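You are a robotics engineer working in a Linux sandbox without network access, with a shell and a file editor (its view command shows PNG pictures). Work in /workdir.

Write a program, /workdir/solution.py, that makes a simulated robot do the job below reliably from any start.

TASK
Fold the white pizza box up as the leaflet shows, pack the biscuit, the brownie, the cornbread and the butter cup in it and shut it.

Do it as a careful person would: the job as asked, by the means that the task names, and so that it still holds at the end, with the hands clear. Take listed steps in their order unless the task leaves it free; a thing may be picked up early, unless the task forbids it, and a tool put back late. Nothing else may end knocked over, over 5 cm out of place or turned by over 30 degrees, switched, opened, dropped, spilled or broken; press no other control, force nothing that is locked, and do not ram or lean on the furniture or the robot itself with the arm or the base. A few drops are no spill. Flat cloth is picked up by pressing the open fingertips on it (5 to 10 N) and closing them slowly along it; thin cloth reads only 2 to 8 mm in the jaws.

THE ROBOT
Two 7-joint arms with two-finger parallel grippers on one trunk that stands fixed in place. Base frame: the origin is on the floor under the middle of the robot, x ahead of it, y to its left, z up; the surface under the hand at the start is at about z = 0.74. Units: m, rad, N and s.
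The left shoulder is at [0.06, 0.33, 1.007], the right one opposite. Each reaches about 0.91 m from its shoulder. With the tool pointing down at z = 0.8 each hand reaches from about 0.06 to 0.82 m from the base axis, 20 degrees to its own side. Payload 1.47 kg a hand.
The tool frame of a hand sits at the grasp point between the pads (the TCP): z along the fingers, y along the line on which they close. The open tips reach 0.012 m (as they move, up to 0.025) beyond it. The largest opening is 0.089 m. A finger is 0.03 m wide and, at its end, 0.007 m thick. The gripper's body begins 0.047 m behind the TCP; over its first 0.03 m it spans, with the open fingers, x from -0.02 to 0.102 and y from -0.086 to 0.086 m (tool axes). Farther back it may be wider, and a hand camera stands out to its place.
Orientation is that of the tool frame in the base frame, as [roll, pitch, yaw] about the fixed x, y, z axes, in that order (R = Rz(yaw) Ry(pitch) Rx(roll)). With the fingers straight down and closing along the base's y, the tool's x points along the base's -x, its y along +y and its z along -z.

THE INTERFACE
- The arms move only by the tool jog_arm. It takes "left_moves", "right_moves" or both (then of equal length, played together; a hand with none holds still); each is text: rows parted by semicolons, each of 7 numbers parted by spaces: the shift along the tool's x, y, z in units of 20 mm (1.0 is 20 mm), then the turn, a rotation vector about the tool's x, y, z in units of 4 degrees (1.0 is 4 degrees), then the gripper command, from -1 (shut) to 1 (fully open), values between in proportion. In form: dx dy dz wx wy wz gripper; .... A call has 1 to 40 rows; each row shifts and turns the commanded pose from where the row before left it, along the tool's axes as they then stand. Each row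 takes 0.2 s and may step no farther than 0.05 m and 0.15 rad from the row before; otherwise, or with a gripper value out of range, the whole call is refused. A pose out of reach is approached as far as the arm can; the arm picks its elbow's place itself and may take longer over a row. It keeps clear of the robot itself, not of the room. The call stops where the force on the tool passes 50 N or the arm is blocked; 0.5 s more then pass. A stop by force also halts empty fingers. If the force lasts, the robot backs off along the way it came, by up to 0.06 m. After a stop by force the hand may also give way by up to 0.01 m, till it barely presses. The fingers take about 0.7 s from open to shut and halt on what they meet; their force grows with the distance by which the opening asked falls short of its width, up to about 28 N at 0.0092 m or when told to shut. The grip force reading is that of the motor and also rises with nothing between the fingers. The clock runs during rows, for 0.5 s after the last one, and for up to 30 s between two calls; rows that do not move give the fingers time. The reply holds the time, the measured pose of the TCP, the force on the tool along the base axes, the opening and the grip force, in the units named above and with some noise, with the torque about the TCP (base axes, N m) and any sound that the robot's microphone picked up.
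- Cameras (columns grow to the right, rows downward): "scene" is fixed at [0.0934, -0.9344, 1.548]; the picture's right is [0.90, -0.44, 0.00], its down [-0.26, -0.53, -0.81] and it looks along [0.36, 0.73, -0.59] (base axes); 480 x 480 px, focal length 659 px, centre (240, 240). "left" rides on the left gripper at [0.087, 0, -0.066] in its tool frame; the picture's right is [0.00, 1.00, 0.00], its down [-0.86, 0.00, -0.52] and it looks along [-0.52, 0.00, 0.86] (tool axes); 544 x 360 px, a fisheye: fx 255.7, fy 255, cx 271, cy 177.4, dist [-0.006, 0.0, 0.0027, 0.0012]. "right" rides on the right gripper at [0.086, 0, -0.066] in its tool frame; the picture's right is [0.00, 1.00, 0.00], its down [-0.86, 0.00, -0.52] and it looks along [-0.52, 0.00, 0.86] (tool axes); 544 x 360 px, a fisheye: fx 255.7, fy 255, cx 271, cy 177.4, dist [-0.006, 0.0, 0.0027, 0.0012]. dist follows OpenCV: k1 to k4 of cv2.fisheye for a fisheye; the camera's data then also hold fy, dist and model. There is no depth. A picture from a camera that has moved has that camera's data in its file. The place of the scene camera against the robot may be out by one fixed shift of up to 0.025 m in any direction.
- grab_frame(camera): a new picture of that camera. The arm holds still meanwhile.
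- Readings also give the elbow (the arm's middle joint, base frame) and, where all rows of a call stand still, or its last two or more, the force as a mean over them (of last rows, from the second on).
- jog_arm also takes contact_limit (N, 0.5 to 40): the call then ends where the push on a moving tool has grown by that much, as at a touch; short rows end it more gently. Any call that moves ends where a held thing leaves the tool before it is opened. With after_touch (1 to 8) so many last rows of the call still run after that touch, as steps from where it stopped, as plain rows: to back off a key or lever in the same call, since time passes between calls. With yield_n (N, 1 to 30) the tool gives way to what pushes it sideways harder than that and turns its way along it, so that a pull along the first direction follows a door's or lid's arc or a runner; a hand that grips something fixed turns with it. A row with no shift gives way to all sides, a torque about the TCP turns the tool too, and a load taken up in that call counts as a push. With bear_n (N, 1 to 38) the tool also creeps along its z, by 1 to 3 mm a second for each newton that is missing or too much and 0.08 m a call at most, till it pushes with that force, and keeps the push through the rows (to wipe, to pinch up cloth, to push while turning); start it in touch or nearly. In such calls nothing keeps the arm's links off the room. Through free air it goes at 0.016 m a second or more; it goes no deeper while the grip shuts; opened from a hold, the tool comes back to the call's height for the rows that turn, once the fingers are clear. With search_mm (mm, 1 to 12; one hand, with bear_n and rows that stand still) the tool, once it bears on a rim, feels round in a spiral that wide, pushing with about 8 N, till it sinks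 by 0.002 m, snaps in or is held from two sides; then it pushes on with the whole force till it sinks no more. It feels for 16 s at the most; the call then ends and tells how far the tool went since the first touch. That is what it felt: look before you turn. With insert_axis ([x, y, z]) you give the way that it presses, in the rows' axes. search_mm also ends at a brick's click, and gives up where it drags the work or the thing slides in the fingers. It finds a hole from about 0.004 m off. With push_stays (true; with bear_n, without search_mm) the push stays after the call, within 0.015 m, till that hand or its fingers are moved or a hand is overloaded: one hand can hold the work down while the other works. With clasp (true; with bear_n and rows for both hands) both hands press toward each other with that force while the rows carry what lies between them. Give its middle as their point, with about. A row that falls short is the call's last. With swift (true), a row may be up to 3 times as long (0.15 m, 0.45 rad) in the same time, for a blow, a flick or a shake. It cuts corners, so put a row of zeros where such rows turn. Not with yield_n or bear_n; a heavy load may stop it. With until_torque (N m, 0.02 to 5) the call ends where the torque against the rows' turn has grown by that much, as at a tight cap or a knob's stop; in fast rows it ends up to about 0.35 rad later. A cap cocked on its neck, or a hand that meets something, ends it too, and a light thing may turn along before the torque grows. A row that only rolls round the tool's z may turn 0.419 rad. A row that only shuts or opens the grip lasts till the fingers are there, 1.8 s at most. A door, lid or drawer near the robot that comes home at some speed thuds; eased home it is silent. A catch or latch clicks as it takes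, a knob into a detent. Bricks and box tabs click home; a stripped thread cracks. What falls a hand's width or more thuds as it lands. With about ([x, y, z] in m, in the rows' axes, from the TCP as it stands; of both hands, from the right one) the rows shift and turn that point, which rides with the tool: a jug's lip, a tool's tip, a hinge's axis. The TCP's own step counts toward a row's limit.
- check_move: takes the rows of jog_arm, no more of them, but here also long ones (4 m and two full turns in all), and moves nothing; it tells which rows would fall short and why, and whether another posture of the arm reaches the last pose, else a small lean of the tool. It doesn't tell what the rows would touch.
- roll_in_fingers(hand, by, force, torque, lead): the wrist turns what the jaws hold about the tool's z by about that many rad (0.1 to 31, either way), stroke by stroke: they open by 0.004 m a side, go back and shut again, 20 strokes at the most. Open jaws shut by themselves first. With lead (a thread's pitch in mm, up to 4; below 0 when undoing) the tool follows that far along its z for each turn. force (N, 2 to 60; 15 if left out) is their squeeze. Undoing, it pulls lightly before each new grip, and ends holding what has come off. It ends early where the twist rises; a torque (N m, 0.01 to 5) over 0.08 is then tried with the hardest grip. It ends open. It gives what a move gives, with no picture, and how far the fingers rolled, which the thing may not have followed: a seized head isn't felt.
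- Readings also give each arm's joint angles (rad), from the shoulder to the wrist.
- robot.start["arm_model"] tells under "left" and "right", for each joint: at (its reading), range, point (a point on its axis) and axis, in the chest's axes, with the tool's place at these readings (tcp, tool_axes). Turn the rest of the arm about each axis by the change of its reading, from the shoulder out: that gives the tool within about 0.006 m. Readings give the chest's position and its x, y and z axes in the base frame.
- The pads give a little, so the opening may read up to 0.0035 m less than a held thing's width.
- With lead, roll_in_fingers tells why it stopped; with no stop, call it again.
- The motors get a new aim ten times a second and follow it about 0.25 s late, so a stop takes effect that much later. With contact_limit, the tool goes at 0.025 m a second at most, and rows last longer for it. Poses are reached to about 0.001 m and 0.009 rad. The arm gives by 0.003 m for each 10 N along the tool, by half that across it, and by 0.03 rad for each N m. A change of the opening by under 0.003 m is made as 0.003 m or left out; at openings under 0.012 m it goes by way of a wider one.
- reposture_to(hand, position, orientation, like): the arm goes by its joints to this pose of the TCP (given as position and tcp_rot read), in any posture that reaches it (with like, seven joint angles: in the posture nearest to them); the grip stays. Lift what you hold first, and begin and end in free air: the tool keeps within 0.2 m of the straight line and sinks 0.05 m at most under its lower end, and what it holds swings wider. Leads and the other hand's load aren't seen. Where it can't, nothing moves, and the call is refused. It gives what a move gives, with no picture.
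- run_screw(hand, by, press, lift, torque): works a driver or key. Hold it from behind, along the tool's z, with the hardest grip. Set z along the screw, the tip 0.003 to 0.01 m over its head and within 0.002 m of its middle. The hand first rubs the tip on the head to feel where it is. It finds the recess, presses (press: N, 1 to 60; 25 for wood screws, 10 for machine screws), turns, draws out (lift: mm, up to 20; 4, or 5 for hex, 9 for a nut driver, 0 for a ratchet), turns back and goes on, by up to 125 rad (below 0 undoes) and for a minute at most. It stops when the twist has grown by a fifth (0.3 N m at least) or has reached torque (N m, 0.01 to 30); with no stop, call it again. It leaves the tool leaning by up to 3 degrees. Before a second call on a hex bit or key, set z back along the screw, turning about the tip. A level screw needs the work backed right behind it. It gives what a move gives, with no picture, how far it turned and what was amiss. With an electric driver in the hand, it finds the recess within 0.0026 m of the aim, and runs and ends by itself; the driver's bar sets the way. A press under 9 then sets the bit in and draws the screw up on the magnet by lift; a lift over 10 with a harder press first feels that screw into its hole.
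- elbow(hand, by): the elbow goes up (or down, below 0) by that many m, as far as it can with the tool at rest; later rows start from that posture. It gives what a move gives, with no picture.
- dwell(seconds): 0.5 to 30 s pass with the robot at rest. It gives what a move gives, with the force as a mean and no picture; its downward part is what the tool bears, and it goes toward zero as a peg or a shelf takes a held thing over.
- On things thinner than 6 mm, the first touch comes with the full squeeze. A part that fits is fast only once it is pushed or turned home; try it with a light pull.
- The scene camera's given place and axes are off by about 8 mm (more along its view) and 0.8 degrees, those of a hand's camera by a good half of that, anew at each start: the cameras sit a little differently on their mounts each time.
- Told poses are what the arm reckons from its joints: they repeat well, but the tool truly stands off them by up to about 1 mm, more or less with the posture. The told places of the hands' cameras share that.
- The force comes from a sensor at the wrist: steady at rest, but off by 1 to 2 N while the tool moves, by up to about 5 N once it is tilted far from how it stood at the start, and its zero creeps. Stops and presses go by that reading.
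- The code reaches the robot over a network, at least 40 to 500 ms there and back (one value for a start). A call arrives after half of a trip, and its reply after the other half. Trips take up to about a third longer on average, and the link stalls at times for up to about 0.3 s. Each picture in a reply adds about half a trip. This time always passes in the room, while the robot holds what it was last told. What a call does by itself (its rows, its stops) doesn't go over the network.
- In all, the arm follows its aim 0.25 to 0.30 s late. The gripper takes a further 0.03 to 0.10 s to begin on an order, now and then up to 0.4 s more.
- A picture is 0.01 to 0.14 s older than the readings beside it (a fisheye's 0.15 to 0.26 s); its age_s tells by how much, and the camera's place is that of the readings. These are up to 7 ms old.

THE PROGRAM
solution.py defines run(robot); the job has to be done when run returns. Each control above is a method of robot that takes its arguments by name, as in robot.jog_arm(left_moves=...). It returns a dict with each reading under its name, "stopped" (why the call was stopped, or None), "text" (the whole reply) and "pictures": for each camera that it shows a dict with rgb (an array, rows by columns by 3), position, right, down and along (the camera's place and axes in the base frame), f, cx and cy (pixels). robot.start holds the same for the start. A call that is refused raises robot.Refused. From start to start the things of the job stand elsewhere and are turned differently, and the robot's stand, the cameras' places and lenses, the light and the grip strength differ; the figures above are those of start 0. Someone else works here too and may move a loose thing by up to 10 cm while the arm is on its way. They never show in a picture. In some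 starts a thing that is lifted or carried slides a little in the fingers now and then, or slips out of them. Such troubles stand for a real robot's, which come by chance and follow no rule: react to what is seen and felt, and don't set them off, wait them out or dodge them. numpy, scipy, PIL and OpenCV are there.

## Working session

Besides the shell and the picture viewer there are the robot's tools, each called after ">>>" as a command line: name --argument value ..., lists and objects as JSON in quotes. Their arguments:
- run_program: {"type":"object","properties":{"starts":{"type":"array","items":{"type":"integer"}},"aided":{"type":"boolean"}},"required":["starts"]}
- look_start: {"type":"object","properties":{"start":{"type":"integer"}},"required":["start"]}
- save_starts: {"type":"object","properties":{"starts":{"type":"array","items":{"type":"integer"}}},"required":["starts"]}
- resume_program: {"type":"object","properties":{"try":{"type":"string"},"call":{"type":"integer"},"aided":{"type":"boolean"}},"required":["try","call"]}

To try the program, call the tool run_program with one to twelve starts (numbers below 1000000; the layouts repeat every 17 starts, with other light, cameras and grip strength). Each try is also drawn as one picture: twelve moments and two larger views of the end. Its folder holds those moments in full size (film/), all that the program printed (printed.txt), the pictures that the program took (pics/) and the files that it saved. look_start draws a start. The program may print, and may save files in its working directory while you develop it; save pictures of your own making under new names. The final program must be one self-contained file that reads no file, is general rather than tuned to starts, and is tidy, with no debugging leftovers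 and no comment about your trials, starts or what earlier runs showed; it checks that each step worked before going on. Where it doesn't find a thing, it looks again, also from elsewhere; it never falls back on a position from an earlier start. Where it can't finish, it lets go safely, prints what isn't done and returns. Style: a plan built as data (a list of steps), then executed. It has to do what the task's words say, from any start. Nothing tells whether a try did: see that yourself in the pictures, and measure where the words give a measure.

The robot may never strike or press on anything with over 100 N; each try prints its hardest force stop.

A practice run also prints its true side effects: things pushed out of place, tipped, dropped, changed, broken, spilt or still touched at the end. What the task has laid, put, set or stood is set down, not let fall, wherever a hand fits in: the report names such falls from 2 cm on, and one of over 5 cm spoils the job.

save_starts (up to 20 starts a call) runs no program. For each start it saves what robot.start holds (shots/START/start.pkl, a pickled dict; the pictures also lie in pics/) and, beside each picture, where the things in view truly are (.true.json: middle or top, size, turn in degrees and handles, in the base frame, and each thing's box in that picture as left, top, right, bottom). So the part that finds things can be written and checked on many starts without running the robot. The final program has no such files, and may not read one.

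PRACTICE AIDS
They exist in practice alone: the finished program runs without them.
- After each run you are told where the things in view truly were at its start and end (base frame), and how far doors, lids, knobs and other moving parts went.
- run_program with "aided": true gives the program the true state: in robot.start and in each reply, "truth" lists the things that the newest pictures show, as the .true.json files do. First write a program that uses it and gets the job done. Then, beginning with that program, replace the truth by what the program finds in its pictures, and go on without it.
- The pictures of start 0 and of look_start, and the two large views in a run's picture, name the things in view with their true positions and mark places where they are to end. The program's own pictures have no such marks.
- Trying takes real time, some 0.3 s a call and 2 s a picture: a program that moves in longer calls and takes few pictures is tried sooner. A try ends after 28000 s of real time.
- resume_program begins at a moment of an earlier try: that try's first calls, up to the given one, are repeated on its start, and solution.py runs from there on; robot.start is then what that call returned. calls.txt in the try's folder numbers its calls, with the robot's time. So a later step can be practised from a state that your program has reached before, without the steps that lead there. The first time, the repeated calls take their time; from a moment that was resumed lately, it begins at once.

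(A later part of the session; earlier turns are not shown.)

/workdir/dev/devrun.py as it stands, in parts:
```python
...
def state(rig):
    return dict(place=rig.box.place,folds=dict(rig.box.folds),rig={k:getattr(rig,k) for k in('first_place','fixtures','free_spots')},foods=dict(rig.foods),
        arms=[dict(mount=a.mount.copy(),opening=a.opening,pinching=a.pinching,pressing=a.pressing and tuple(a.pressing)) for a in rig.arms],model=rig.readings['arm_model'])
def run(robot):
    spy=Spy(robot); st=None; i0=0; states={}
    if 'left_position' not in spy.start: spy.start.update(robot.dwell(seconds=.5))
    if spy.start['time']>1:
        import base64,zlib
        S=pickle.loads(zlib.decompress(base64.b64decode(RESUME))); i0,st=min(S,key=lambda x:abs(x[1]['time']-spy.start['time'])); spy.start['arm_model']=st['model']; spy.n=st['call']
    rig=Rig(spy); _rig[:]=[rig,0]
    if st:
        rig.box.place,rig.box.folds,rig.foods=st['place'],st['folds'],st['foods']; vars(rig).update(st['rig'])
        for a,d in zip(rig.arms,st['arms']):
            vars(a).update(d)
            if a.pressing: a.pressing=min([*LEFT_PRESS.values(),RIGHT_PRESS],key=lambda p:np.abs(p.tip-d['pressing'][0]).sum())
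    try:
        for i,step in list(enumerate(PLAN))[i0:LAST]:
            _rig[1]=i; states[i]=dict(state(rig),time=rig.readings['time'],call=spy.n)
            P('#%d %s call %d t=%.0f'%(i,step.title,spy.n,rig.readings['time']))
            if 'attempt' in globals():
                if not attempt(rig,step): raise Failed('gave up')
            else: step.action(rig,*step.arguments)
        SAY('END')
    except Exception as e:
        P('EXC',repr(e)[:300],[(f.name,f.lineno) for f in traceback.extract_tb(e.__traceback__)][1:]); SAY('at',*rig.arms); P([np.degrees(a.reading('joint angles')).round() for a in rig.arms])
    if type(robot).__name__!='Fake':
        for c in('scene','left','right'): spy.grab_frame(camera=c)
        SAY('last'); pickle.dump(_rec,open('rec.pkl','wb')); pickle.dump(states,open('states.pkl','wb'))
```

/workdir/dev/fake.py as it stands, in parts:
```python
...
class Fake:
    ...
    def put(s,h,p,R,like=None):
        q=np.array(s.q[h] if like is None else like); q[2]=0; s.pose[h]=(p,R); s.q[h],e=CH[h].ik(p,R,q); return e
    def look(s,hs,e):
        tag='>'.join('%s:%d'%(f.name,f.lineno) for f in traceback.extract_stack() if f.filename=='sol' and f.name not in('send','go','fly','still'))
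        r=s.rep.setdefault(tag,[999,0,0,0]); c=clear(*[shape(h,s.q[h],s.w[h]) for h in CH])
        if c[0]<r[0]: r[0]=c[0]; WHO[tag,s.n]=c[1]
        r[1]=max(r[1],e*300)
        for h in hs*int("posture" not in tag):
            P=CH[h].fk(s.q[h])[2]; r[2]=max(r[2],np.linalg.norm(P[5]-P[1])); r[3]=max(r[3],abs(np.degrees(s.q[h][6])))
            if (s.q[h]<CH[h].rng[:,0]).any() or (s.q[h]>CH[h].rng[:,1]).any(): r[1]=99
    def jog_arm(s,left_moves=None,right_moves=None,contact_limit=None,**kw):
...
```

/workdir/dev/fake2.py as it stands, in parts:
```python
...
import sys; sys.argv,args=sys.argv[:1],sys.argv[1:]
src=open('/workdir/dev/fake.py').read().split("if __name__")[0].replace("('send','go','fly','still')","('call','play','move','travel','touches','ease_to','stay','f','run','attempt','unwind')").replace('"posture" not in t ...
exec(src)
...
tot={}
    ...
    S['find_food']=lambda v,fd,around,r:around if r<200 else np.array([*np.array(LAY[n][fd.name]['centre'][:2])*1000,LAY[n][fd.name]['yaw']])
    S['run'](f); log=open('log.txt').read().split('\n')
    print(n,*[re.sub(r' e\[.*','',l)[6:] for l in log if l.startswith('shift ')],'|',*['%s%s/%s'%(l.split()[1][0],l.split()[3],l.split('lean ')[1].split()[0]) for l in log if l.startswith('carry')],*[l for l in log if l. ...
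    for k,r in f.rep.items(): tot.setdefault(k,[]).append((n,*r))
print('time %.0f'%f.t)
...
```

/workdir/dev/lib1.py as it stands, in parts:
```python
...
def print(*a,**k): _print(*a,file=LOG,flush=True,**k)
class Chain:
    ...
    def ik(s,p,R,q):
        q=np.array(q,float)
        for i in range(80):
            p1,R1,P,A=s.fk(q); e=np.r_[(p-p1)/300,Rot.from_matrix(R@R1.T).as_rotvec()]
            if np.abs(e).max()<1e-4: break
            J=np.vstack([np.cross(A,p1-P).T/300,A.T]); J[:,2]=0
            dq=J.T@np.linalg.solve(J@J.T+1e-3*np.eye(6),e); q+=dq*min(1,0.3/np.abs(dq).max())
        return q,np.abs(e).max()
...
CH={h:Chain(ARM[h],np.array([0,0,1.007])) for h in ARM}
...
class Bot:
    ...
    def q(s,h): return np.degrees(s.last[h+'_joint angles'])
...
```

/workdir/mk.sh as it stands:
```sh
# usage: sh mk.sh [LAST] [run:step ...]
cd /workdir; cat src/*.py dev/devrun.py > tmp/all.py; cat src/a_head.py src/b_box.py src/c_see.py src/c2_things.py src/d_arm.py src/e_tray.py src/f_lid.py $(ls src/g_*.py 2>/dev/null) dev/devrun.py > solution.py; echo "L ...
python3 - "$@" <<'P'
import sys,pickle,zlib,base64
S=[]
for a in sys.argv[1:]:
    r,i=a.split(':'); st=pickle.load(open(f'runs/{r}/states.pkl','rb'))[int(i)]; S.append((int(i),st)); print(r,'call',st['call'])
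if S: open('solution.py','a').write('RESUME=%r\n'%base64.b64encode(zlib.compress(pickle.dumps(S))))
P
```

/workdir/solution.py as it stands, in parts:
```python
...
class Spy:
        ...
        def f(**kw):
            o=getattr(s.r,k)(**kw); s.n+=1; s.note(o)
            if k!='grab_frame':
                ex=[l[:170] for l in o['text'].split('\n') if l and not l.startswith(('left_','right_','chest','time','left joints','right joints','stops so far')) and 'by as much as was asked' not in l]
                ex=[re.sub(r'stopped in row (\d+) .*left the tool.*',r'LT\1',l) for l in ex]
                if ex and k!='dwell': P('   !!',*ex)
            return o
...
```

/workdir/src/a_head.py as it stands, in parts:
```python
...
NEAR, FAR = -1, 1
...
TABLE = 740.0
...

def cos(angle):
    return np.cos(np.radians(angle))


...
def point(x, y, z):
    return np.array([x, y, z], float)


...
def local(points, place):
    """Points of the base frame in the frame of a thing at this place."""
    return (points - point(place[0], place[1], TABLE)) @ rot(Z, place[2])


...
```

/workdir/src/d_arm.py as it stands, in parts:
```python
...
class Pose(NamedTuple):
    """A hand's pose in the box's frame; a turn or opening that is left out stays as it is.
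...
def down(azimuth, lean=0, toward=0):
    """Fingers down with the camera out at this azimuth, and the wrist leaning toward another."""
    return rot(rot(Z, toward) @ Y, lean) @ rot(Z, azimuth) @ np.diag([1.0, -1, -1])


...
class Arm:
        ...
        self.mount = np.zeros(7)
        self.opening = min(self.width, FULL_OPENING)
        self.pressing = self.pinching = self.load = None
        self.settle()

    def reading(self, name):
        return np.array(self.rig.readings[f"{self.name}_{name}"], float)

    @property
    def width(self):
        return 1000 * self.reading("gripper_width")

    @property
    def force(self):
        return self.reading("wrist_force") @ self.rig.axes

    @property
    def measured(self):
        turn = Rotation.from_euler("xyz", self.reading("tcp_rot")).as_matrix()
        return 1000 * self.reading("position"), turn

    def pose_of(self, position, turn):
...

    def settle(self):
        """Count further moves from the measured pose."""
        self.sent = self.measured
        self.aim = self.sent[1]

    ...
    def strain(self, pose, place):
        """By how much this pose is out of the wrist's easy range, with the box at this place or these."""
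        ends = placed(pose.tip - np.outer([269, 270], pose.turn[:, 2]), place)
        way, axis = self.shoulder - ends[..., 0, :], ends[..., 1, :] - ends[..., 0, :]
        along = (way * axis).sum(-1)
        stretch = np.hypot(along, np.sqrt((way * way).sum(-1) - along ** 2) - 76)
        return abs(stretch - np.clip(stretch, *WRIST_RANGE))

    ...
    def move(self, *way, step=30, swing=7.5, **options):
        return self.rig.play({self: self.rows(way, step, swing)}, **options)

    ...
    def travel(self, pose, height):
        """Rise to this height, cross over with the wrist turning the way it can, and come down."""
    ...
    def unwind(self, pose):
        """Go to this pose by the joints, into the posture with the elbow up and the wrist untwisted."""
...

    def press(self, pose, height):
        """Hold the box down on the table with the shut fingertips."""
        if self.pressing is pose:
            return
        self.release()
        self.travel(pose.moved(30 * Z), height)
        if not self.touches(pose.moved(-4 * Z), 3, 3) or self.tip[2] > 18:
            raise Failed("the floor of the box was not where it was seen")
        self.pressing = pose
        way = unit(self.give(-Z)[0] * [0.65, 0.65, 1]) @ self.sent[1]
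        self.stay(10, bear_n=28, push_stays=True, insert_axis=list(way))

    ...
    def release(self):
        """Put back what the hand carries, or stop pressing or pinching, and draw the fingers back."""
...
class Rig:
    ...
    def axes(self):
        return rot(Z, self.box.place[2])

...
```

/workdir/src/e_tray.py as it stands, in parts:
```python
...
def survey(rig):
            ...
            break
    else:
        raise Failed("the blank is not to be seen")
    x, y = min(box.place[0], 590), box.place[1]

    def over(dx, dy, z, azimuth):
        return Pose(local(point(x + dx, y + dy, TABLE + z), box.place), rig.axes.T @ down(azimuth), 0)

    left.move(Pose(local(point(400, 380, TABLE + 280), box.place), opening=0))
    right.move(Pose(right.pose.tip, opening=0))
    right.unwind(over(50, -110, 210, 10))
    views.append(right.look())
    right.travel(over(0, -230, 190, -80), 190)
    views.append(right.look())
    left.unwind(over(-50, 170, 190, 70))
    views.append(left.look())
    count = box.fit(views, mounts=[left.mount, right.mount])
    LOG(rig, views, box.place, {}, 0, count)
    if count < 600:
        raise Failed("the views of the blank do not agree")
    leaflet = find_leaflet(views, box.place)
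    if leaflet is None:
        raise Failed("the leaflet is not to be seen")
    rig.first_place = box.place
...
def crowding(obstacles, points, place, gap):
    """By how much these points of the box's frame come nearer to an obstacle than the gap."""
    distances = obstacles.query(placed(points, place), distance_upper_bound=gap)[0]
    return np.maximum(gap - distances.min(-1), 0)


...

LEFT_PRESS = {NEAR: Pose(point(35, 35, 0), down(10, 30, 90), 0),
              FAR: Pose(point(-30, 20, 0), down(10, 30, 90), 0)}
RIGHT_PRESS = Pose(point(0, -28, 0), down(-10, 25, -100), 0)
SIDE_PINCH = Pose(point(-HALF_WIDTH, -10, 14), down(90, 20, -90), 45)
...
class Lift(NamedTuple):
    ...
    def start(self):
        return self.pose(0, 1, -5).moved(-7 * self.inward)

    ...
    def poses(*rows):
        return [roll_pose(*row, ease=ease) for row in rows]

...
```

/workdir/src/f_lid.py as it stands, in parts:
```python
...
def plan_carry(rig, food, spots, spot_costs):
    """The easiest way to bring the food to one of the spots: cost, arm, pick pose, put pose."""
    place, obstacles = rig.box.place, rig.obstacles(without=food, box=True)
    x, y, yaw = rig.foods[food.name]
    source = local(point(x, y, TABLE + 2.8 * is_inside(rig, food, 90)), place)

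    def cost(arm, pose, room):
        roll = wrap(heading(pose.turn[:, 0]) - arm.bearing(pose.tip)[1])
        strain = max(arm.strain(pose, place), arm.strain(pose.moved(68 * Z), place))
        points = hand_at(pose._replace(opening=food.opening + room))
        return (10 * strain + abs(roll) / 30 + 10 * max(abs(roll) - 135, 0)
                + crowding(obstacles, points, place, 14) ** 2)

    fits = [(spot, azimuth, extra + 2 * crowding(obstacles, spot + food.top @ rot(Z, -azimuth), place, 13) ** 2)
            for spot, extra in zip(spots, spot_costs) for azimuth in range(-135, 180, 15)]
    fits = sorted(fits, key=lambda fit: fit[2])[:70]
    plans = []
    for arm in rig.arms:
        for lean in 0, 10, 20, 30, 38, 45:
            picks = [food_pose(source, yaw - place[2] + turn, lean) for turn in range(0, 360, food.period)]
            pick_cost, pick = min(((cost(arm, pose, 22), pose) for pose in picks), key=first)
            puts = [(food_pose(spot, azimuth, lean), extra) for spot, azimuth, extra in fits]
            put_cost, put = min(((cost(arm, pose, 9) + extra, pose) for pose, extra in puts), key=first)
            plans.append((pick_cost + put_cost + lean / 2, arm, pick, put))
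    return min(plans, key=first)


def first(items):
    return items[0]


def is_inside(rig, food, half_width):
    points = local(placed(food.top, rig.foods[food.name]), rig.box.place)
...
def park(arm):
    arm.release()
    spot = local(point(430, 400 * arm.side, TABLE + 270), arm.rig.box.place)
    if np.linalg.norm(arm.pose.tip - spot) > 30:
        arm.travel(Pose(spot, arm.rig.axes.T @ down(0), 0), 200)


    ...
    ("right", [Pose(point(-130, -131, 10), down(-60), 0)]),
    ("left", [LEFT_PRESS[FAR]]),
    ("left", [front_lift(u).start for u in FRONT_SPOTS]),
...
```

View /workdir/start0/pics/000_scene.png

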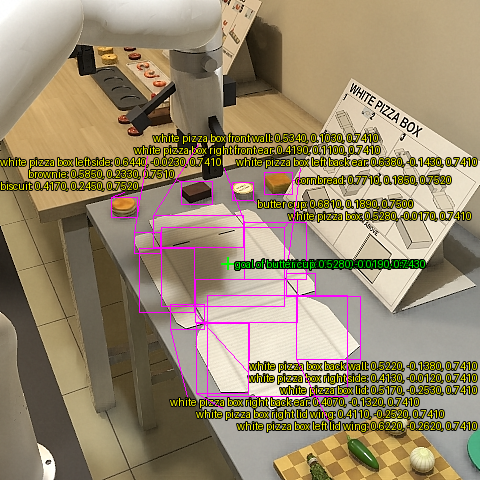

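```bash
cd /workdir && python3 - <<'P'
import re
p='src/e_tray.py'; s=open(p).read()
s=s.replace("return np.maximum(gap - distances.min(-1), 0)","return gap - distances.min(-1, initial=gap)")
open(p,'w').write(s)
P
python3 - <<'P'
import pickle,numpy as np
L=pickle.load(open('/workdir/dev/layouts.pkl','rb'))
for n in range(17):
    s=pickle.load(open(f'/workdir/shots/{n}/start.pkl','rb'))
    b=L[n]['white pizza box']
    print(n,np.round(np.array(b['centre'][:2])*1000),round((b['yaw'])%360-180),'L',np.round(np.array(s['left_position'])*1000),np.degrees(s['left_joint angles']).round(),'R',np.round(np.array(s['right_position'])*1000),np.degrees(s['right_joint angles']).round(), *[np.round(np.array(L[n][f]['centre'][:2])*1000) for f in('biscuit','brownie','cornbread','butter cup')])
P
cat dev/st.py
```

```text
0 [528. -17.] -3 L [ 373.  274. 1081.] [  52.  -37.  -29.  126.  -17.   88. -151.] R [ 448. -115. 1045.] [  36.   -7.   -6.  112.   -1.   75. -150.] [417. 245.] [585. 233.] [771. 185.] [681. 189.]
1 [ 519. -238.] 13 L [ 434.  163. 1041.] [  40.  -14.  -14.  119.   -3.   74. -153.] R [ 410. -215. 1064.] [  79.  -34.  -45.  121.  -24.   85. -139.] [406.  48.] [486.  56.] [650. 106.] [727.  -6.]
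2 [ 638. -263.] -22 L [ 444.  130. 1036.] [  53.  -10.  -23.  115.   -4.   74. -149.] R [ 446. -312. 1032.] [  65.  -31.  -50.  123.  -24.   79. -156.] [587.  20.] [509. -76.] [690.  26.] [823.  29.]
3 [481.  19.] 7 L [ 446.  375. 1069.] [-64. -27.  45. 117.  19.  83. 156.] R [ 386.  -62. 1078.] [  38.  -11.    1.  111.    0.   81. -141.] [331. 182.] [483. 279.] [682. 190.] [404. 271.]
4 [ 641. -220.] 6 L [ 447.  120. 1001.] [  41.   -7.  -12.  119.   -1.   68. -150.] R [ 470. -208. 1003.] [  96.  -30.  -67.  119.  -29.   75. -140.] [491.  78.] [598. 110.] [761.  54.] [882.  89.]
5 [ 546. -208.] -21 L [ 440.  144. 1047.] [  41.  -11.  -13.  116.   -3.   76. -152.] R [ 434. -162. 1006.] [  83.  -22.  -51.  123.  -18.   72. -140.] [464. 107.] [688.  10.] [871.  97.] [753.  95.]
6 [ 553. -237.] 1 L [ 384.   78. 1077.] [  47.  -13.   -8.  113.   -2.   81. -140.] R [ 452. -242.  979.] [  86.  -33.  -62.  127.  -30.   72. -142.] [346. -74.] [353.  58.] [517.  37.] [673. -15.]
7 [ 539. -199.] 7 L [ 429.  174. 1048.] [  39.  -16.  -14.  119.   -4.   76. -153.] R [ 506. -297.  985.] [  85.  -21.  -73.  119.  -21.   69. -159.] [362.  42.] [566.  69.] [655.  39.] [784.  98.]
8 [ 455. -169.] -24 L [436. 155. 988.] [  39.  -12.  -13.  125.   -3.   66. -153.] R [ 544. -199.  980.] [ -57.   38.   91.  106.  -39.   78. -137.] [653. 131.] [465. 108.] [686.  45.] [399.  71.]
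9 [ 572. -250.] -9 L [ 447.  120. 1039.] [  41.   -8.  -12.  113.   -2.   74. -150.] R [ 402. -230. 1050.] [  77.  -38.  -45.  125.  -26.   84. -139.] [495.  35.] [638.   8.] [733.   1.] [826.  38.]
10 [ 620. -101.] 2 L [ 401.  231. 1050.] [  37.  -25.  -16.  127.   -7.   78. -157.] R [ 531. -166.  972.] [ -54.   41.   92.  107.  -42.   78. -131.] [494. 133.] [570. 140.] [708. 151.] [812. 116.]
11 [ 547. -102.] -37 L [ 402.  230. 1050.] [  82.  -41.  -47.  125.  -29.   86. -135.] R [ 450. -108.  985.] [  30.   -5.   -0.  119.    0.   65. -151.] [612. 192.] [406. 199.] [706. 193.] [499. 200.]
12 [ 442. -111.] -8 L [ 418.  198. 1066.] [  38.  -20.  -15.  120.   -5.   79. -155.] R [ 441. -138. 1034.] [  83.  -17.  -50.  116.  -13.   75. -142.] [334. 171.] [406. 145.] [542. 133.] [642. 151.]
13 [ 615. -146.] -14 L [ 451.  203. 1060.] [  68.  -19.  -43.  115.  -13.   79. -151.] R [ 422. -189. 1021.] [  81.  -29.  -49.  125.  -22.   76. -139.] [527.  85.] [620.  90.] [716.  95.] [791.  78.]
14 [ 494. -236.] -22 L [ 440.  142. 1006.] [  40.  -10.  -13.  121.   -2.   69. -152.] R [ 417. -297. 1016.] [  66.  -38.  -47.  130.  -27.   79. -149.] [405.  48.] [612.  18.] [498.  29.] [723. -51.]
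15 [ 617. -198.] 7 L [ 426.  183. 1016.] [  39.  -17.  -15.  125.   -5.   71. -154.] R [ 426. -181. 1061.] [  83.  -28.  -48.  118.  -21.   82. -139.] [469.  28.] [583. 158.] [615.  60.] [699.  97.]
16 [ 595. -142.] -19 L [ 416.  202. 1066.] [  38.  -20.  -15.  120.   -5.   80. -155.] R [ 542. -228.  972.] [ -63.   30.   88.  109.  -31.   72. -145.] [451.  64.] [671. 101.] [582. 133.] [779. 148.]
L,R='left','right'
cs=lambda a:np.cos(rad(a)); sn=lambda a:np.sin(rad(a))
def polar(b,h,t):
    p=(b.o+b.B@np.array(t,float))[:2]-[60,330 if h==L else -330]
    return np.hypot(*p),np.degrees(np.arctan2(p[1],p[0]))-b.yaw
def ease(b,h,t,lim=700):
    r,a=polar(b,h,t); return max(0,r-lim)/4.3,a+180
def corner(Rr,d):
    "fingertip corner that leads along d"
    return Rr@(np.array([15.3,6.3,0])*np.clip((d@Rr)*8,-1,1))
def walk(b,h,H,d,r,az,P=9,lean=0,w=40,top=45,fz=lambda a:np.interp(a,[0,8,15,45],[-1.5,1.5,2.5,1.5]),dbg=False):
    "H hinge point under the hand's middle, d push direction, r hinge to edge"
    d=np.array(d,float); e=np.cross(Z,d); H=np.array([H[0],H[1],0.]); R0=down(az); s=w/2+3
    A,B=15*d+s*e,15*d-s*e
    edge=lambda a:H-d*r*cs(a)+Z*r*sn(a)
    def wp(k,p,yaw,roll=0,ln=0,push=0,up=0):
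        Q=rot(e,-ln)@rot(Z,yaw)@rot(d,roll); return (p+e*(k@e)-Q@k,Q@R0,w,push*d+up*Z)
    b.fly(h,wp(A,edge(0)-7*d+5*Z,-5)[0],az-5,w=w,z=70)
    o=b.go(h,wp(A,edge(0)-7*d-4*Z,-5),step=2.5,contact_limit=2.5)
    z=Z*(max(b.tip(h)[2],-0.7) if o['stopped'] else 0.5)
    up=6.; a1=np.degrees(up/r); ro=np.degrees(up/2/s)
    ph=[[wp(A,edge(0)+z-7*d+.5*Z,-5),wp(A,edge(0)+z,-5),wp(A,edge(0)+z,-5,0,0,P,fz(0))],
        [wp(A,edge(a1*k)+z,-5,ro*k*.9,0,P,fz(a1*k)) for k in (.33,.66,1)],
        [wp(A,edge(a1)+z,0,ro*.9,0,P,fz(a1)),wp(B,edge(a1)+z-Z*up*.9,5,ro*.9,0,P,fz(a1))]]
    def at(a):
        k=np.clip((a-a1)/a1,0,1); ln=min(lean,1.2*(a-a1)*r/47)
        return wp(B+Z*up*.9,edge(a)+z,np.interp(a/a1,[2,3],[5,0]),ro*.9*(1-k),ln,P*np.interp(a,[a1,15,25,45],[1,1.25,1.25,.8]),fz(a))
    S=np.linspace(a1,top,13)[1:]
    ph+=[[at(a) for a in S[i:i+2]] for i in range(0,12,2)]
    if not dbg: ph=[sum(ph,[])]
    for p in ph: b.go(h,*p,step=3.5,turn=2.5); b.say('walk',[h])
def side_at(sg,V,a,az,lean=0,f=0):
    "sg -1 near, +1 far"
    d=-sg*X; e=-d*cs(a)+Z*sn(a); n=-d*sn(a)-Z*cs(a)
    Q=rot(np.cross(Z,d),-lean)
    c=np.array([91*sg,V,1.4])+1.4*n+(e*47.5-5*Q@Z if a<90-lean else e*np.interp(a,[90,120],[42,40]))
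    return (c-Q@corner(down(az),d),Q@down(az),np.interp(a,[45,90],[40,0]) if f else 0,-n*f)
def side(b,sg,V,az=0,dbg=False):
    d=-sg*X; lean=np.clip((700-polar(b,R,[154*sg,V,0])[0])/5,0,15)
    walk(b,R,[91*sg,V],d,48,az,lean=lean,dbg=dbg)
    if abs(b.F(R)[0])<2: raise RuntimeError('slipped')
    b.go(R,*[side_at(sg,V,a,az,np.clip(120-a,0,lean),3) for a in np.linspace(55,140,10)]); b.dwell(6); b.say('peak',[R])
    b.go(R,*[side_at(sg,V,a,az) for a in (120,100,80,65)]); b.say('back')
def lhold(b,t,f=28,z=100):
    b.fly(L,t,10,30,90,z=z); b.hold(L,f)
def ear(b,h,su,sv,az,top=162):
    H=np.array([91*su,93*sv,10.]); R0=down(az)
    def at(a,out=0,z=0):
        e=sv*Y*cs(a)-su*X*sn(a); n=su*X*cs(a)+sv*Y*sn(a); m=abs(n@R0)
        t=H+38*e+n*(1.4+out+max(15*m[0]+6.3*m[1],8*m[0]+12.5*m[1]))+z*Z
        return t,down(az,*ease(b,h,t))
    t=at(0,22)[0]; b.fly(h,t,az,*ease(b,h,t),z=75)
    b.go(h,*[at(a) for a in np.linspace(0,top,12)],step=14); b.say('ear',[h])
    b.dwell(2); b.go(h,*[at(a) for a in np.linspace(top-20,40,5)],at(40,0,65)); b.say('ear',[h])
def front(b,U=-50,dbg=False):
    walk(b,L,[U,96.5],-Y,100,-90,P=6,lean=15,w=20,top=70,fz=lambda a:np.interp(a,[0,5,15,45],[-1.5,0.5,1.5,1]),dbg=dbg)
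    front2(b,U)
def front2(b,U=-50):
    b.go(L,*[([U,96.5+97*cs(a)+14,97*sn(a)-14],down(-90,10,90),20) for a in (75,85,93)]); b.dwell(5); b.say('up'); b.go(L,b.tip(L,True)+75*Y); b.say('off')
def roll(b,U=0):
    def at(v,z,lean,w=0,f=0):
        Q=rot(X,-lean); return (np.array([U,v,z])+Q@Y*w/2,Q@down(0),w,-f*Z)
    b.fly(L,at(185,52,15)[0],0,15,90,w=0,z=100)
    b.go(L,*[at(*p) for p in [(165,55,15),(145,66,15),(120,78,15),(97,84,15),(82,78,20,0,3),(70,68,22,0,4),(64,58,22,0,5)]],step=10); b.say('level',[L])
    b.go(L,at(64,50,15,0,5),step=4); b.dwell(3); b.say('level2',[L])
    b.go(L,at(66,62,20),at(73,72,20),step=6); b.say('back',[L])
    b.go(L,*[at(73,72,20,w) for w in (14,24,34,44)],step=30); b.say('opened',[L])
    b.go(L,at(67,66,25,44,2),at(62,56,25,44,3),step=3); b.say('a0',[L])
    b.go(L,at(59,44,22,44,5),step=3); b.say('a',[L])
    b.go(L,at(56,34,18,44,5),step=3); b.say('b',[L])
    if b.F(L)[2]>18: raise RuntimeError('jam')
    b.go(L,at(54,24,8,44,3),at(53,16,0,44,3),at(53,7,0,44),step=5); b.say('down',[L]); b.snap('left')
    b.go(L,([U,85,6],None,26),step=30); b.say('half',[L])
    b.go(L,([U,93,4.5],None,0),step=30); b.still(L,3); b.say('shut %.1f'%(b.last['left_gripper_width']*1000),[L])
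    b.snap('left')
def sidehold(b,V=-10):
    b.letgo(R); b.track(); b.fly(R,[-98,V,18],90,20,-90,w=45,z=75)
    b.go(R,([-91,V,14],None,24),([-91,V,14],None,0),step=4); b.still(R,3); b.say('pinch %.1f %.1f'%(b.last['right_gripper_width']*1000,b.last['right_grasp_force']),[R]); b.snap('right')
def part0(b,dbg=False):
    b.track(); b.posture(R,[-120,-160,160],0,w=0); b.posture(L,[20,150,140],10,30,90,w=0)
    lhold(b,[45,20,12]); b.track()
    side(b,-1,-30,dbg=dbg)
    b.fly(R,[-100,-170,90],0,z=90)
    b.letgo(L); b.track(); lhold(b,[-30,20,12],z=25); b.track()
    b.fly(R,[130,-130,90],0,z=90); side(b,1,-20,dbg=dbg); b.track()
def part1(b):
    ear(b,R,1,-1,-60); b.fly(R,[-100,-150,80],-60,z=75); ear(b,R,-1,-1,-60)
    b.fly(R,[0,-50,14],-30,30,-120,z=80); b.hold(R,25); b.letgo(L); b.track()
    b.fly(L,[0,130,80],60,z=80); ear(b,L,1,1,60); ear(b,L,-1,1,60); b.snap('scene','right')
def part2(b):
    b.letgo(R); b.fly(R,[0,-25,12],-10,25,-100,z=25); b.hold(R,28); b.track()
    front(b,dbg=True); b.track(); roll(b)
def seat(b,U=10):
    b.go(L,([U,91,66],down(0),0)); b.go(L,[U,91,45],step=4,contact_limit=4); b.say('touch',[L])
    t=b.tip(L); b.go(L,(t,None,None,-20*Z),step=2); b.say('seat',[L]); b.go(L,[U,92,70]); b.say('seated',[L])
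def fronthold(b,U=0):
    b.fly(L,[U,93,18],0,w=34,z=70); b.go(L,([U,93,16],None,0)); b.still(L,2); b.say('fh %.1f'%(b.last['left_gripper_width']*1000),[L])
def tilt(b,a,U=0):
    Q=rot(X,-a); c=np.array([U,98,0.]); b.go(L,(c+Q@[0,-5,16],Q@down(0)),turn=2.5)
def lidframe(be,la):
    "origin on the lid hinge; columns: u, inner normal, along the lid"
    return np.array([0,-96.5-48*cs(be),1.4+48*sn(be)]),rot(X,90-be-la)
def lidnow(b):
    for c in ('scene','right','left'):
        b.snap(c); W=[b.T[k] for k in ('right lid wing','left lid wing') if k in b.T]
        if W: break
    t=W[0]; p=b.B.T@(np.array(t['pivot'])*1000-b.o); e=unit(b.B.T@np.array(t['axis'])); e*=np.sign(e@(p-[0,-96.5,0]))
    H=p-91.75*e; pl=np.degrees(np.arctan2(e[2],-e[1]))%360; be=np.degrees(np.arctan2(H[2]-1.4,-96.5-H[1])); print('   lid u %.1f plane %.1f be %.1f'%(p[0]-87*np.sign(p[0]),pl,be))
    return be,pl-be
def wing_at(sg,be,la,th=0,a=150,w=0,lean=None):
    H,Q=lidframe(be,la); T=Q@rot(Z,sg*th)
    return (H+Q@[87*sg,0,a]+T@[24*sg,0,0],T@down(0,(0 if sg>0 else 20) if lean is None else lean,180),w)
def over(b,h,p,z=290): b.go(h,(b.tip(h,True)*[1,1,0]+[0,0,z],),(p[0]*[1,1,0]+[0,0,z],p[1],p[2]),p)
def pinch(b,h,tag=''):
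    t=b.tip(h,True); b.go(h,(t,None,14)); b.go(h,(t,None,0)); b.still(h,2); b.say(tag+' pinch %.1f'%(b.last[h+'_gripper_width']*1000),[h])
def lidup(b):
    tilt(b,12); T=rot(X,50)
    def hook(a,r,w):
        return (np.array([-111,-96.5-r*cs(a),r*sn(a)])+T@[0,w/2,0],T@down(0,20,180),w)
    over(b,R,hook(9,232,80),150); b.go(R,hook(11,192,80),step=10); b.say('under'); tilt(b,0); b.say('untilt')
    b.go(R,hook(22,195,70),hook(33,196,45),hook(41,197,24),hook(42,197,14),step=12); b.go(R,hook(40,197,14)); pinch(b,R); lidnow(b)
    for be in (50,70,92): b.go(R,*[wing_at(-1,x,8,a=150) for x in (be-10,be)]); b.say('lead'); lidnow(b)
    b.dwell(6); b.go(R,*[wing_at(-1,x,2) for x in (85,75,66,58)])
    b.go(R,*[wing_at(-1,58,0,t) for t in np.linspace(0,100,9)]); b.dwell(5); b.say('twisted'); b.go(R,wing_at(-1,58,0,80),wing_at(-1,58,0,58)); b.go(R,wing_at(-1,58,0,58,w=30)); b.go(R,wing_at(-1,58,0,58,215,30)); b.say('off'); return lidnow(b)
def wing(b,sg,be,la,top=100):
    at=lambda *a:wing_at(sg,be,la,*a)
    over(b,R,at(0,205,50)); b.go(R,at(0,150,50),step=8,contact_limit=4); pinch(b,R)
    b.go(R,*[at(t) for t in np.linspace(0,top,9)]); b.say('twist')
    b.dwell(5); b.go(R,at(80),at(60)); b.go(R,at(60,150,30)); b.go(R,at(60,215,30)); b.say('wing off')
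def flap(b,be,la,top=100,U=-20):
    def at(th,d=12,w=0,back=0):
        H,Q=lidframe(be-back/2,la-back/2); T=Q@rot(X,-th); return (H+Q@[U,0,183.5]+T@[0,0,d],T@down(0,10,180),w)
    p=at(0,60,50); b.go(R,(b.tip(R,True)*[1,1,0]+[0,0,290],),(p[0]*[1,1,0]+[0,0,290],p[1],50),p)
    b.go(R,at(0,12,50),step=8,contact_limit=4); b.go(R,at(0,12,14)); b.go(R,at(0)); b.still(R,2); b.say('flap pinch %.1f'%(b.last['right_gripper_width']*1000))
    bk=0
    for k in (.25,.5,.75,1): b.go(R,*[at(top*j,back=bk*min(1,2*j)) for j in (k-.125,k)]); b.say('pitch %.2f'%k)
    b.dwell(5); lidnow(b); b.go(R,at(80,back=bk),at(58,back=bk),at(58,back=bk/2)); b.go(R,at(58,12,30,bk/2)); b.go(R,at(58,80,30,bk/2)); b.say('flap off'); lidnow(b)

def lidat(pl): return lidframe(min(pl,89),pl-min(pl,89))
def rcorner(pl,a,ln,u=115,psi=0,gap=0,w=85):
    H,Q=lidat(pl); T=Q@rot(Z,psi)@rot(X,pl-90+ln)@down(90)
    return (H+Q@[u-w*cs(psi),-1.3-gap,a]+T@[-15,w/2,0],T,w)
def lwing(pl,u,d=26,a=135):
    H,Q=lidat(pl); T=rot(X,-30)@down(0,20,180)
    return (H+Q@[-u,d,a]-15*T[:,0],T,0)
def close1(b):
    be,la=lidnow(b); over(b,R,rcorner(be+la,215,45,gap=28)); b.go(R,rcorner(be+la,160,45,gap=28)); b.say('under'); b.snap('scene')
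    for p in [(50,160,45),(65,155,45),(80,145,40),(95,135,35),(108,135,25),(120,135,20,112,14),(128,135,15,110,28)]: b.go(R,rcorner(*p)); b.say('push',[R])
    b.dwell(3); b.go(L,(b.tip(L,True),None,30)); b.say('L open'); t=b.tip(L,True); b.go(L,t-b.R(L)[:,2]*20,t-b.R(L)[:,2]*50,(t+[-70,10,70],None,0)); lidnow(b)
    b.go(L,lwing(128,125),lwing(128,108,19)); b.snap('scene','left')
def both(b,l,r,n): b.send({L:b.rows(L,l,n=n),R:b.rows(R,r,n=n)})
def close2(b):
    for k in (.25,.5,.75,1): both(b,[lwing(128,108-28*k,19+4*k)],[rcorner(128,135,15,110-34*k,28)],3); b.say('in %.2f w%.1f'%(k,b.last['right_gripper_width']*1000))
    b.snap('scene','left','right')
    for pl in (133,138,143,150):
        both(b,[lwing(pl,80,23)],[rcorner(pl,135,12,76,28)],4); b.say('pl %d'%pl); lidnow(b)
        if b.F(R)[2]>9: raise RuntimeError('jam')
    pl=160; both(b,[lwing(pl,100)],[rcorner(pl,135,12,100,15)],6); b.dwell(3); b.say('out'); lidnow(b); b.go(R,rcorner(pl,135,12,100,15,gap=15),step=4); b.dwell(3); b.say('lift'); lidnow(b)
    b.snap('left','right')
def lflap(pl,a,gap=0,psi=28,w=50,ln=15):
    H,Q=lidframe(90,pl-90); T=Q@rot(X,90-psi)@down(0,ln,180)
    return (H+Q@[0,-1.3-gap,a-w*cs(psi)]+T@[15,-w/2,0],T,w)
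def close3(b):
    T=down(90,25,-90); rb=lambda v,z=32:(np.array([0,v,z])-15*T[:,0],T,70)
    b.go(R,b.tip(R,True)+[15,-20,45],rb(-125,120),rb(-125),rb(-98)); b.say('back')
    b.go(L,b.tip(L,True)+[-15,0,70],lflap(158,220,45),lflap(158,220,3)); b.snap('scene','left')
    for a in (205,195,185,175): b.go(L,lflap(160,a),step=4); b.say('tuck %d'%a)
    b.snap('scene','left')
    for pl in (164,167,169,171): b.go(L,lflap(pl,175),step=4); b.say('down %d'%pl)
    b.snap('scene','left')
    b.go(L,lflap(171,190,3),lflap(171,190,25)); b.say('off'); b.go(L,([0,65,95],down(0,15,180),0))
    for z in (70,62,58,55,53): b.go(L,[0,65,z],step=4); b.say('press')
    b.dwell(5); b.go(L,[0,65,70],[-60,120,200]); b.go(R,rb(-125),rb(-150,200)); b.snap('scene','left','right'); b.say('free'); b.dwell(30); b.snap('scene'); b.say('later')
```

```bash
cd /workdir && python3 - <<'P'
import re
p='src/e_tray.py'; s=open(p).read()
s=s.replace("""    left.move(Pose(local(point(400, 380, TABLE + 280), box.place), opening=0))
    right.move(Pose(right.pose.tip, opening=0))
""","""    for arm in rig.arms:
        arm.move(Pose(arm.pose.tip, opening=0))
    left.unwind(left.parked)
""")
s=s.replace("    left.unwind(over(-50, 170, 190, 70))\n","    left.travel(over(-50, 170, 190, 70), 190)\n")
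s=s.replace("""LEFT_PRESS = {NEAR: Pose(point(35, 35, 0), down(10, 30, 90), 0),
              FAR: Pose(point(-30, 20, 0), down(10, 30, 90), 0)}
RIGHT_PRESS = Pose(point(0, -28, 0), down(-10, 25, -100), 0)""","""LEFT_PRESS = {side: [Pose(spot, down(10, 30, toward), 0) for toward in (90, 100, 110, 120)]
              for side, spot in ((NEAR, point(40, 28, 0)), (FAR, point(-30, 20, 0)))}
RIGHT_PRESS = [Pose(point(0, -28, 0), down(-10, 25, -100), 0)]""")
open(p,'w').write(s)
p='src/d_arm.py'; s=open(p).read()
s=s.replace('''    def press(self, pose, height):
        """Hold the box down on the table with the shut fingertips."""
        if self.pressing is pose:
            return
        self.release()
''','''    def press(self, poses, height):
        """Hold the box down on the table with the shut fingertips, in the easiest of these poses."""
        if self.pressing is poses:
            return
        pose = min(poses, key=lambda pose: self.strain(pose, self.rig.box.place))
        self.release()
''').replace("self.pressing = pose\n","self.pressing = poses\n")
s=s.replace('''    def settle(self):''','''    @property
    def parked(self):
        tip = local(point(430, 400 * self.side, TABLE + 270), self.rig.box.place)
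        return Pose(tip, self.rig.axes.T @ down(0), 0)

    def settle(self):''')
open(p,'w').write(s)
p='src/f_lid.py'; s=open(p).read()
s=s.replace('''    spot = local(point(430, 400 * arm.side, TABLE + 270), arm.rig.box.place)
    if np.linalg.norm(arm.pose.tip - spot) > 30:
        arm.travel(Pose(spot, arm.rig.axes.T @ down(0), 0), 200)''','''    if np.linalg.norm(arm.pose.tip - arm.parked.tip) > 30:
        arm.travel(arm.parked, 200)''').replace('("left", [LEFT_PRESS[FAR]])','("left", LEFT_PRESS[FAR])')
s=s.replace('''def first(items):
    return items[0]


''','')
open(p,'w').write(s)
p='src/a_head.py'; s=open(p).read()
s=s.replace('''def cos(angle):''','''def first(items):
    return items[0]


def cos(angle):''')
open(p,'w').write(s)
p='dev/devrun.py'; s=open(p).read()
s=s.replace("pressing=a.pressing and tuple(a.pressing))","pressing=a.pressing and tuple(a.pressing[0]))").replace("np.abs(p.tip-d['pressing'][0])","np.abs(p[0].tip-d['pressing'][0])")
open(p,'w').write(s)
P
sh mk.sh; (python3 dev/fake2.py "range(0,9)" > tmp/f1.txt 2>&1); (python3 dev/fake2.py "range(9,17)" > tmp/f2.txt 2>&1); cat tmp/f1.txt tmp/f2.txt
```

```text
0 [-10. 10. 0.] cost 2 was 29 [10. -10. 9.] cost 3 was 105 | r6/0 EXC IndexError('invalid index to scalar variable.') [('pack', 1287), ('spot_food', 1257), ('FOODLOG', 1478)]
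1 [0. 0. 0.] cost 0 was 0 [-40. 10. -12.] cost 4 was 147 | r6/0 EXC IndexError('invalid index to scalar variable.') [('pack', 1287), ('spot_food', 1257), ('FOODLOG', 1478)]
2 [-50. 30. 3.] cost 26 was 215 [0. 0. 6.] cost 2 was 38 | r6/0 EXC IndexError('invalid index to scalar variable.') [('pack', 1287), ('spot_food', 1257), ('FOODLOG', 1478)]
3 [0. -10. 0.] cost 2 was 25 [-30. 0. 12.] cost 4 was 39 | r6/0 EXC IndexError('invalid index to scalar variable.') [('pack', 1287), ('spot_food', 1257), ('FOODLOG', 1478)]
4 [-60. 0. -6.] cost 4 was 144 [0. 10. -9.] cost 3 was 68 | r6/0 EXC IndexError('invalid index to scalar variable.') [('pack', 1287), ('spot_food', 1257), ('FOODLOG', 1478)]
5 [10. 0. 0.] cost 2 was 5 [20. -10. 9.] cost 3 was 101 | r6/0 EXC IndexError('invalid index to scalar variable.') [('pack', 1287), ('spot_food', 1257), ('FOODLOG', 1478)]
6 [-20. 0. 0.] cost 2 was 42 [-10. 10. -6.] cost 2 was 76 | r6/0 EXC IndexError('invalid index to scalar variable.') [('pack', 1287), ('spot_food', 1257), ('FOODLOG', 1478)]
7 [-10. 10. 3.] cost 2 was 38 [-10. 20. -9.] cost 3 was 115 | r6/0 EXC IndexError('invalid index to scalar variable.') [('pack', 1287), ('spot_food', 1257), ('FOODLOG', 1478)]
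8 [60. 40. -15.] cost 6 was 84 [0. -40. 21.] cost 162 was 403 | l7/0 EXC IndexError('invalid index to scalar variable.') [('pack', 1287), ('spot_food', 1257), ('FOODLOG', 1478)]
time 470
survey:781  ikerr 99(#2) q7 177(#2)
fold_side:912>press:611  ikerr 99(#2) wrist 649(#2)
fold_side:912>press:612  ikerr 99(#2) wrist 648(#2)
fold_side:912>press:616  ikerr 99(#2) wrist 648(#2)
fold_side:917 L.body/R.body clear 6(#2)
shift_box:946>hold_near_side:963>clear_left:955>release:658  ikerr 27(#2) wrist 648(#2)
shift_box:946>hold_near_side:963>clear_left:956  ikerr 25(#2) wrist 648(#2)
fold_ear:991  ikerr 99(#2)
fold_ear:993  ikerr 99(#2)
fold_ear:994  ikerr 99(#2)
fold_ear:999  ikerr 99(#2)
fold_ear:989>hold_floor:1004>clear_left:955>release:658  ikerr 99(#2)
fold_ear:989>hold_floor:1004>clear_left:956  ikerr 99(#2)
raise_front:1017>lift_edge:876  ikerr 99(#2)
raise_front:1017>lift_edge:878  ikerr 99(#2)
raise_front:1017>lift_edge:879  ikerr 99(#2)
raise_front:1017>lift_edge:880  ikerr 99(#2)
raise_front:1017>lift_edge:882  ikerr 99(#2)
raise_front:1017>lift_edge:884  ikerr 99(#2)
raise_front:1017>lift_edge:890  ikerr 99(#2)
raise_front:1018  wrist 642(#2)
raise_front:1023  ikerr 99(#2) wrist 636(#2)
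roll_front:1039>hold_near_side:963>clear_left:956  ikerr 99(#2)
roll_front:1045  ikerr 99(#2)
roll_front:1047  ikerr 99(#2)
roll_front:1049  ikerr 99(#2)
roll_front:1052  ikerr 99(#2)
roll_front:1053  ikerr 99(#2)
roll_front:1054  ikerr 99(#2)
roll_front:1059 L.bbox/R.cam clear 0(#2) ikerr 99(#2)
roll_front:1061 L.bbox/R.cam clear 4(#2) ikerr 99(#2)
roll_front:1062 L.body/R.cam clear 5(#2) ikerr 99(#2)
roll_front:1067>release:663 L.body/R.cam clear 5(#2) ikerr 99(#2)
roll_front:1067>release:664 L.body/R.cam clear 5(#2) ikerr 99(#2)
seat_tabs:1079 L.body/R.cam clear 7(#2) ikerr 99(#2)
seat_tabs:1080  ikerr 99(#2)
seat_tabs:1082  ikerr 99(#2)
seat_tabs:1084  ikerr 99(#2)
raise_lid:1142>hold_front:1123  ikerr 99(#2)
raise_lid:1142>hold_front:1125  ikerr 99(#2)
raise_lid:1142>hold_front:1126>pinch:622  ikerr 99(#2)
raise_lid:1142>hold_front:1126>pinch:623  ikerr 99(#2)
raise_lid:1144  ikerr 99(#2)
raise_lid:1148  ikerr 99(#2)
fold_wing:1170  ikerr 99(#1) q7 147(#8)
fold_wing:1174  ikerr 99(#1) q7 141(#8)
fold_wing:1175>release:663  ikerr 99(#1)
fold_wing:1175>release:664  ikerr 99(#1)
fold_wing:1167  ikerr 99(#1) wrist 649(#1)
fold_wing:1168  ikerr 99(#1)
fold_wing:1169>pinch:622  ikerr 99(#1)
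fold_wing:1169>pinch:623  ikerr 99(#1)
fold_flap:1180>view_lid:1132  ikerr 99(#1) wrist 636(#4)
fold_flap:1182  ikerr 99(#1)
fold_flap:1183  ikerr 99(#1)
fold_flap:1184>pinch:622  ikerr 99(#1)
fold_flap:1184>pinch:623  ikerr 99(#1)
fold_flap:1185  ikerr 99(#1)
fold_flap:1189  ikerr 99(#1)
fold_flap:1190>view_lid:1131>release:663  ikerr 99(#1)
fold_flap:1190>view_lid:1131>release:664  ikerr 99(#1)
fold_flap:1190>view_lid:1132  ikerr 99(#1)
pack:1280>release:663  ikerr 99(#2)
pack:1280>release:664  ikerr 99(#2)
pack:1284>park:1250  ikerr 99(#2) wrist 636(#4)
pack:1286  ikerr 99(#1)
9 [-10. 10. 0.] cost 2 was 8 [-10. 0. 0.] cost 2 was 4 | r6/0 EXC IndexError('invalid index to scalar variable.') [('pack', 1287), ('spot_food', 1257), ('FOODLOG', 1478)]
10 [-50. -20. -9.] cost 4 was 154 [0. 0. 3.] cost 2 was 17 | r6/0 EXC IndexError('invalid index to scalar variable.') [('pack', 1287), ('spot_food', 1257), ('FOODLOG', 1478)]
11 [0. 0. 0.] cost 0 was 0 [60. -30. 21.] cost 62 was 356 | l11/10 EXC IndexError('invalid index to scalar variable.') [('pack', 1287), ('spot_food', 1257), ('FOODLOG', 1478)]
12 [0. 10. 21.] cost 37 was 83 [0. 20. 3.] cost 2 was 38 | r7/0 EXC IndexError('invalid index to scalar variable.') [('pack', 1287), ('spot_food', 1257), ('FOODLOG', 1478)]
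13 [-30. -20. 0.] cost 3 was 116 [10. -10. 3.] cost 2 was 30 | r6/0 EXC IndexError('invalid index to scalar variable.') [('pack', 1287), ('spot_food', 1257), ('FOODLOG', 1478)]
14 [50. -10. 9.] cost 4 was 67 [0. 0. 3.] cost 2 was 11 | r6/0 EXC IndexError('invalid index to scalar variable.') [('pack', 1287), ('spot_food', 1257), ('FOODLOG', 1478)]
15 [-40. -20. 0.] cost 3 was 79 [-20. 30. -12.] cost 4 was 149 | r6/0 EXC IndexError('invalid index to scalar variable.') [('pack', 1287), ('spot_food', 1257), ('FOODLOG', 1478)]
16 [-30. -20. 0.] cost 3 was 49 [30. 0. 9.] cost 3 was 121 | r5/0 EXC IndexError('invalid index to scalar variable.') [('pack', 1287), ('spot_food', 1257), ('FOODLOG', 1478)]
time 471
survey:781  q7 174(#14)
shift_box:949 L.body/R.cam clear 2(#11)
shift_box:951>release:663 L.body/R.cam clear 3(#11)
shift_box:951>release:664 L.body/R.cam clear 4(#11)
raise_front:1018  wrist 638(#13)
roll_front:1059 L.bbox/R.cam clear 1(#14)
roll_front:1061 L.bbox/R.cam clear 5(#14)
fold_wing:1170  q7 146(#12)
fold_wing:1167  wrist 647(#9)
fold_flap:1180>view_lid:1132  wrist 635(#9)
pack:1284>park:1250  wrist 639(#13)
```

```bash
cd /workdir && python3 - <<'P'
p='dev/fake.py'; s=open(p).read()
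s=s.replace("if (s.q[h]<CH[h].rng[:,0]).any() or (s.q[h]>CH[h].rng[:,1]).any(): r[1]=99","bad=(s.q[h]<CH[h].rng[:,0])|(s.q[h]>CH[h].rng[:,1])\n            if bad.any(): r[1]=901+bad.argmax()")
s=s.replace("s.q[h],e=CH[h].ik(p,R,q); return e","q2,e=CH[h].ik(p,R,q); s.q[h]=q2 if e*300<1 else q; return e")
open(p,'w').write(s)
p='dev/fake2.py'; s=open(p).read()
s=s.replace("for k,r in f.rep.items(): tot.setdefault(k,[])","for k,r in f.rep.items(): tot.setdefault(k.split('>')[0],[])").replace("S['run'](f);","S['FOODLOG']=lambda *a:0; S['run'](f);")
open(p,'w').write(s)
p='src/e_tray.py'; s=open(p).read()
s=s.replace("(90, 100, 110, 120)","range(90, 141, 10)")
open(p,'w').write(s)
P
sh mk.sh; python3 dev/fake2.py "range(0,17)"; sed -n 779,783p solution.py;  python3 -c "
import pickle,numpy as np
s=pickle.load(open('/workdir/shots/0/start.pkl','rb'))
for h in('left','right'): print(np.degrees(s['arm_model'][h]['range']).round().tolist())"
```

```text
0 [-10. 10. 0.] cost 2 was 29 [10. -10. 9.] cost 3 was 105 | r6/0 l1/0 l31/10 l14/0
1 [0. 0. 0.] cost 0 was 0 [-40. 10. -12.] cost 4 was 147 | r6/0 r1/0 l11/0 r20/20
2 [-50. 30. 3.] cost 26 was 215 [0. 0. 6.] cost 2 was 38 | r6/0 r3/0 r17/10 r43/45
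3 [0. -10. 0.] cost 2 was 25 [-30. 0. 12.] cost 4 was 39 | r6/0 l1/0 l11/0 r9/0
4 [-60. 0. -6.] cost 4 was 144 [0. 10. -9.] cost 3 was 68 | r6/0 r8/10 l28/20 l144/45 r10/nan
5 [10. 0. 0.] cost 2 was 5 [20. -10. 9.] cost 3 was 101 | r6/0 r6/10 l105/45 r136/10 l27/20
6 [-20. 0. 0.] cost 2 was 42 [-10. 10. -6.] cost 2 was 76 | r6/0 r0/0 l10/nan r9/0
7 [-10. 10. 3.] cost 2 was 38 [-10. 20. -9.] cost 3 was 115 | r6/0 r2/0 l10/0 l22/20
8 [60. 40. -15.] cost 6 was 84 [0. -40. 21.] cost 162 was 403 | l7/0 l39/30 l98/30 l98/30 l98/30 l98/30 l98/30 l98/30 l98/30 l11/0 r9/0
9 [-10. 10. 0.] cost 2 was 8 [-10. 0. 0.] cost 2 was 4 | r6/0 r2/0 r23/20 r107/45
10 [-50. -20. -9.] cost 4 was 154 [0. 0. 3.] cost 2 was 17 | r6/0 r2/0 l11/0 l32/30
11 [0. 0. 0.] cost 0 was 0 [60. -30. 21.] cost 62 was 356 | l11/10 r1/0 l11/0 r11/0
12 [0. 10. 21.] cost 37 was 83 [0. 20. 3.] cost 2 was 38 | r7/0 r2/0 l10/0 l9/0
13 [-30. -20. 0.] cost 3 was 116 [10. -10. 3.] cost 2 was 30 | r6/0 r7/10 l19/10 l22/20
14 [50. -10. 9.] cost 4 was 67 [0. 0. 3.] cost 2 was 11 | r6/0 r1/0 r10/0 r18/10
15 [-40. -20. 0.] cost 3 was 79 [-20. 30. -12.] cost 4 was 149 | r6/0 r6/10 l11/0 l16/10
16 [-30. -20. 0.] cost 3 was 49 [30. 0. 9.] cost 3 was 121 | r5/0 l11/0 r14/10 l48/20
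time 679
survey:781  ikerr 907(#2) q7 177(#2)
fold_side:912  ikerr 904(#2) wrist 649(#2)

    for arm in rig.arms:
        arm.move(Pose(arm.pose.tip, opening=0))
    left.unwind(left.parked)
    right.unwind(over(50, -110, 210, 10))
[[-175.0, 175.0], [-116.0, 118.0], [-175.0, 175.0], [-3.0, 181.0], [-175.0, 175.0], [-95.0, 178.0], [-175.0, 175.0]]
[[-175.0, 175.0], [-116.0, 118.0], [-175.0, 175.0], [-3.0, 181.0], [-175.0, 175.0], [-95.0, 178.0], [-175.0, 175.0]]sol:1283: RuntimeWarning: invalid value encountered in arccos
sol:1283: RuntimeWarning: invalid value encountered in arccos
Traceback (most recent call last):
  File "/workdir/dev/fake2.py", line 23, in <module>
    if any(bad): print(k,WHO[k,int(v[i[0],0])] if bad[0] else '',*['%s %.0f(#%d)'%(t,v[j,c+1],v[j,0]) for c,(t,j,x) in enumerate(zip(('clear','ikerr','wrist','q7'),i,bad)) if x])
                         ~~~^^^^^^^^^^^^^^^^^^
KeyError: ('shift_box:946', 2)
```

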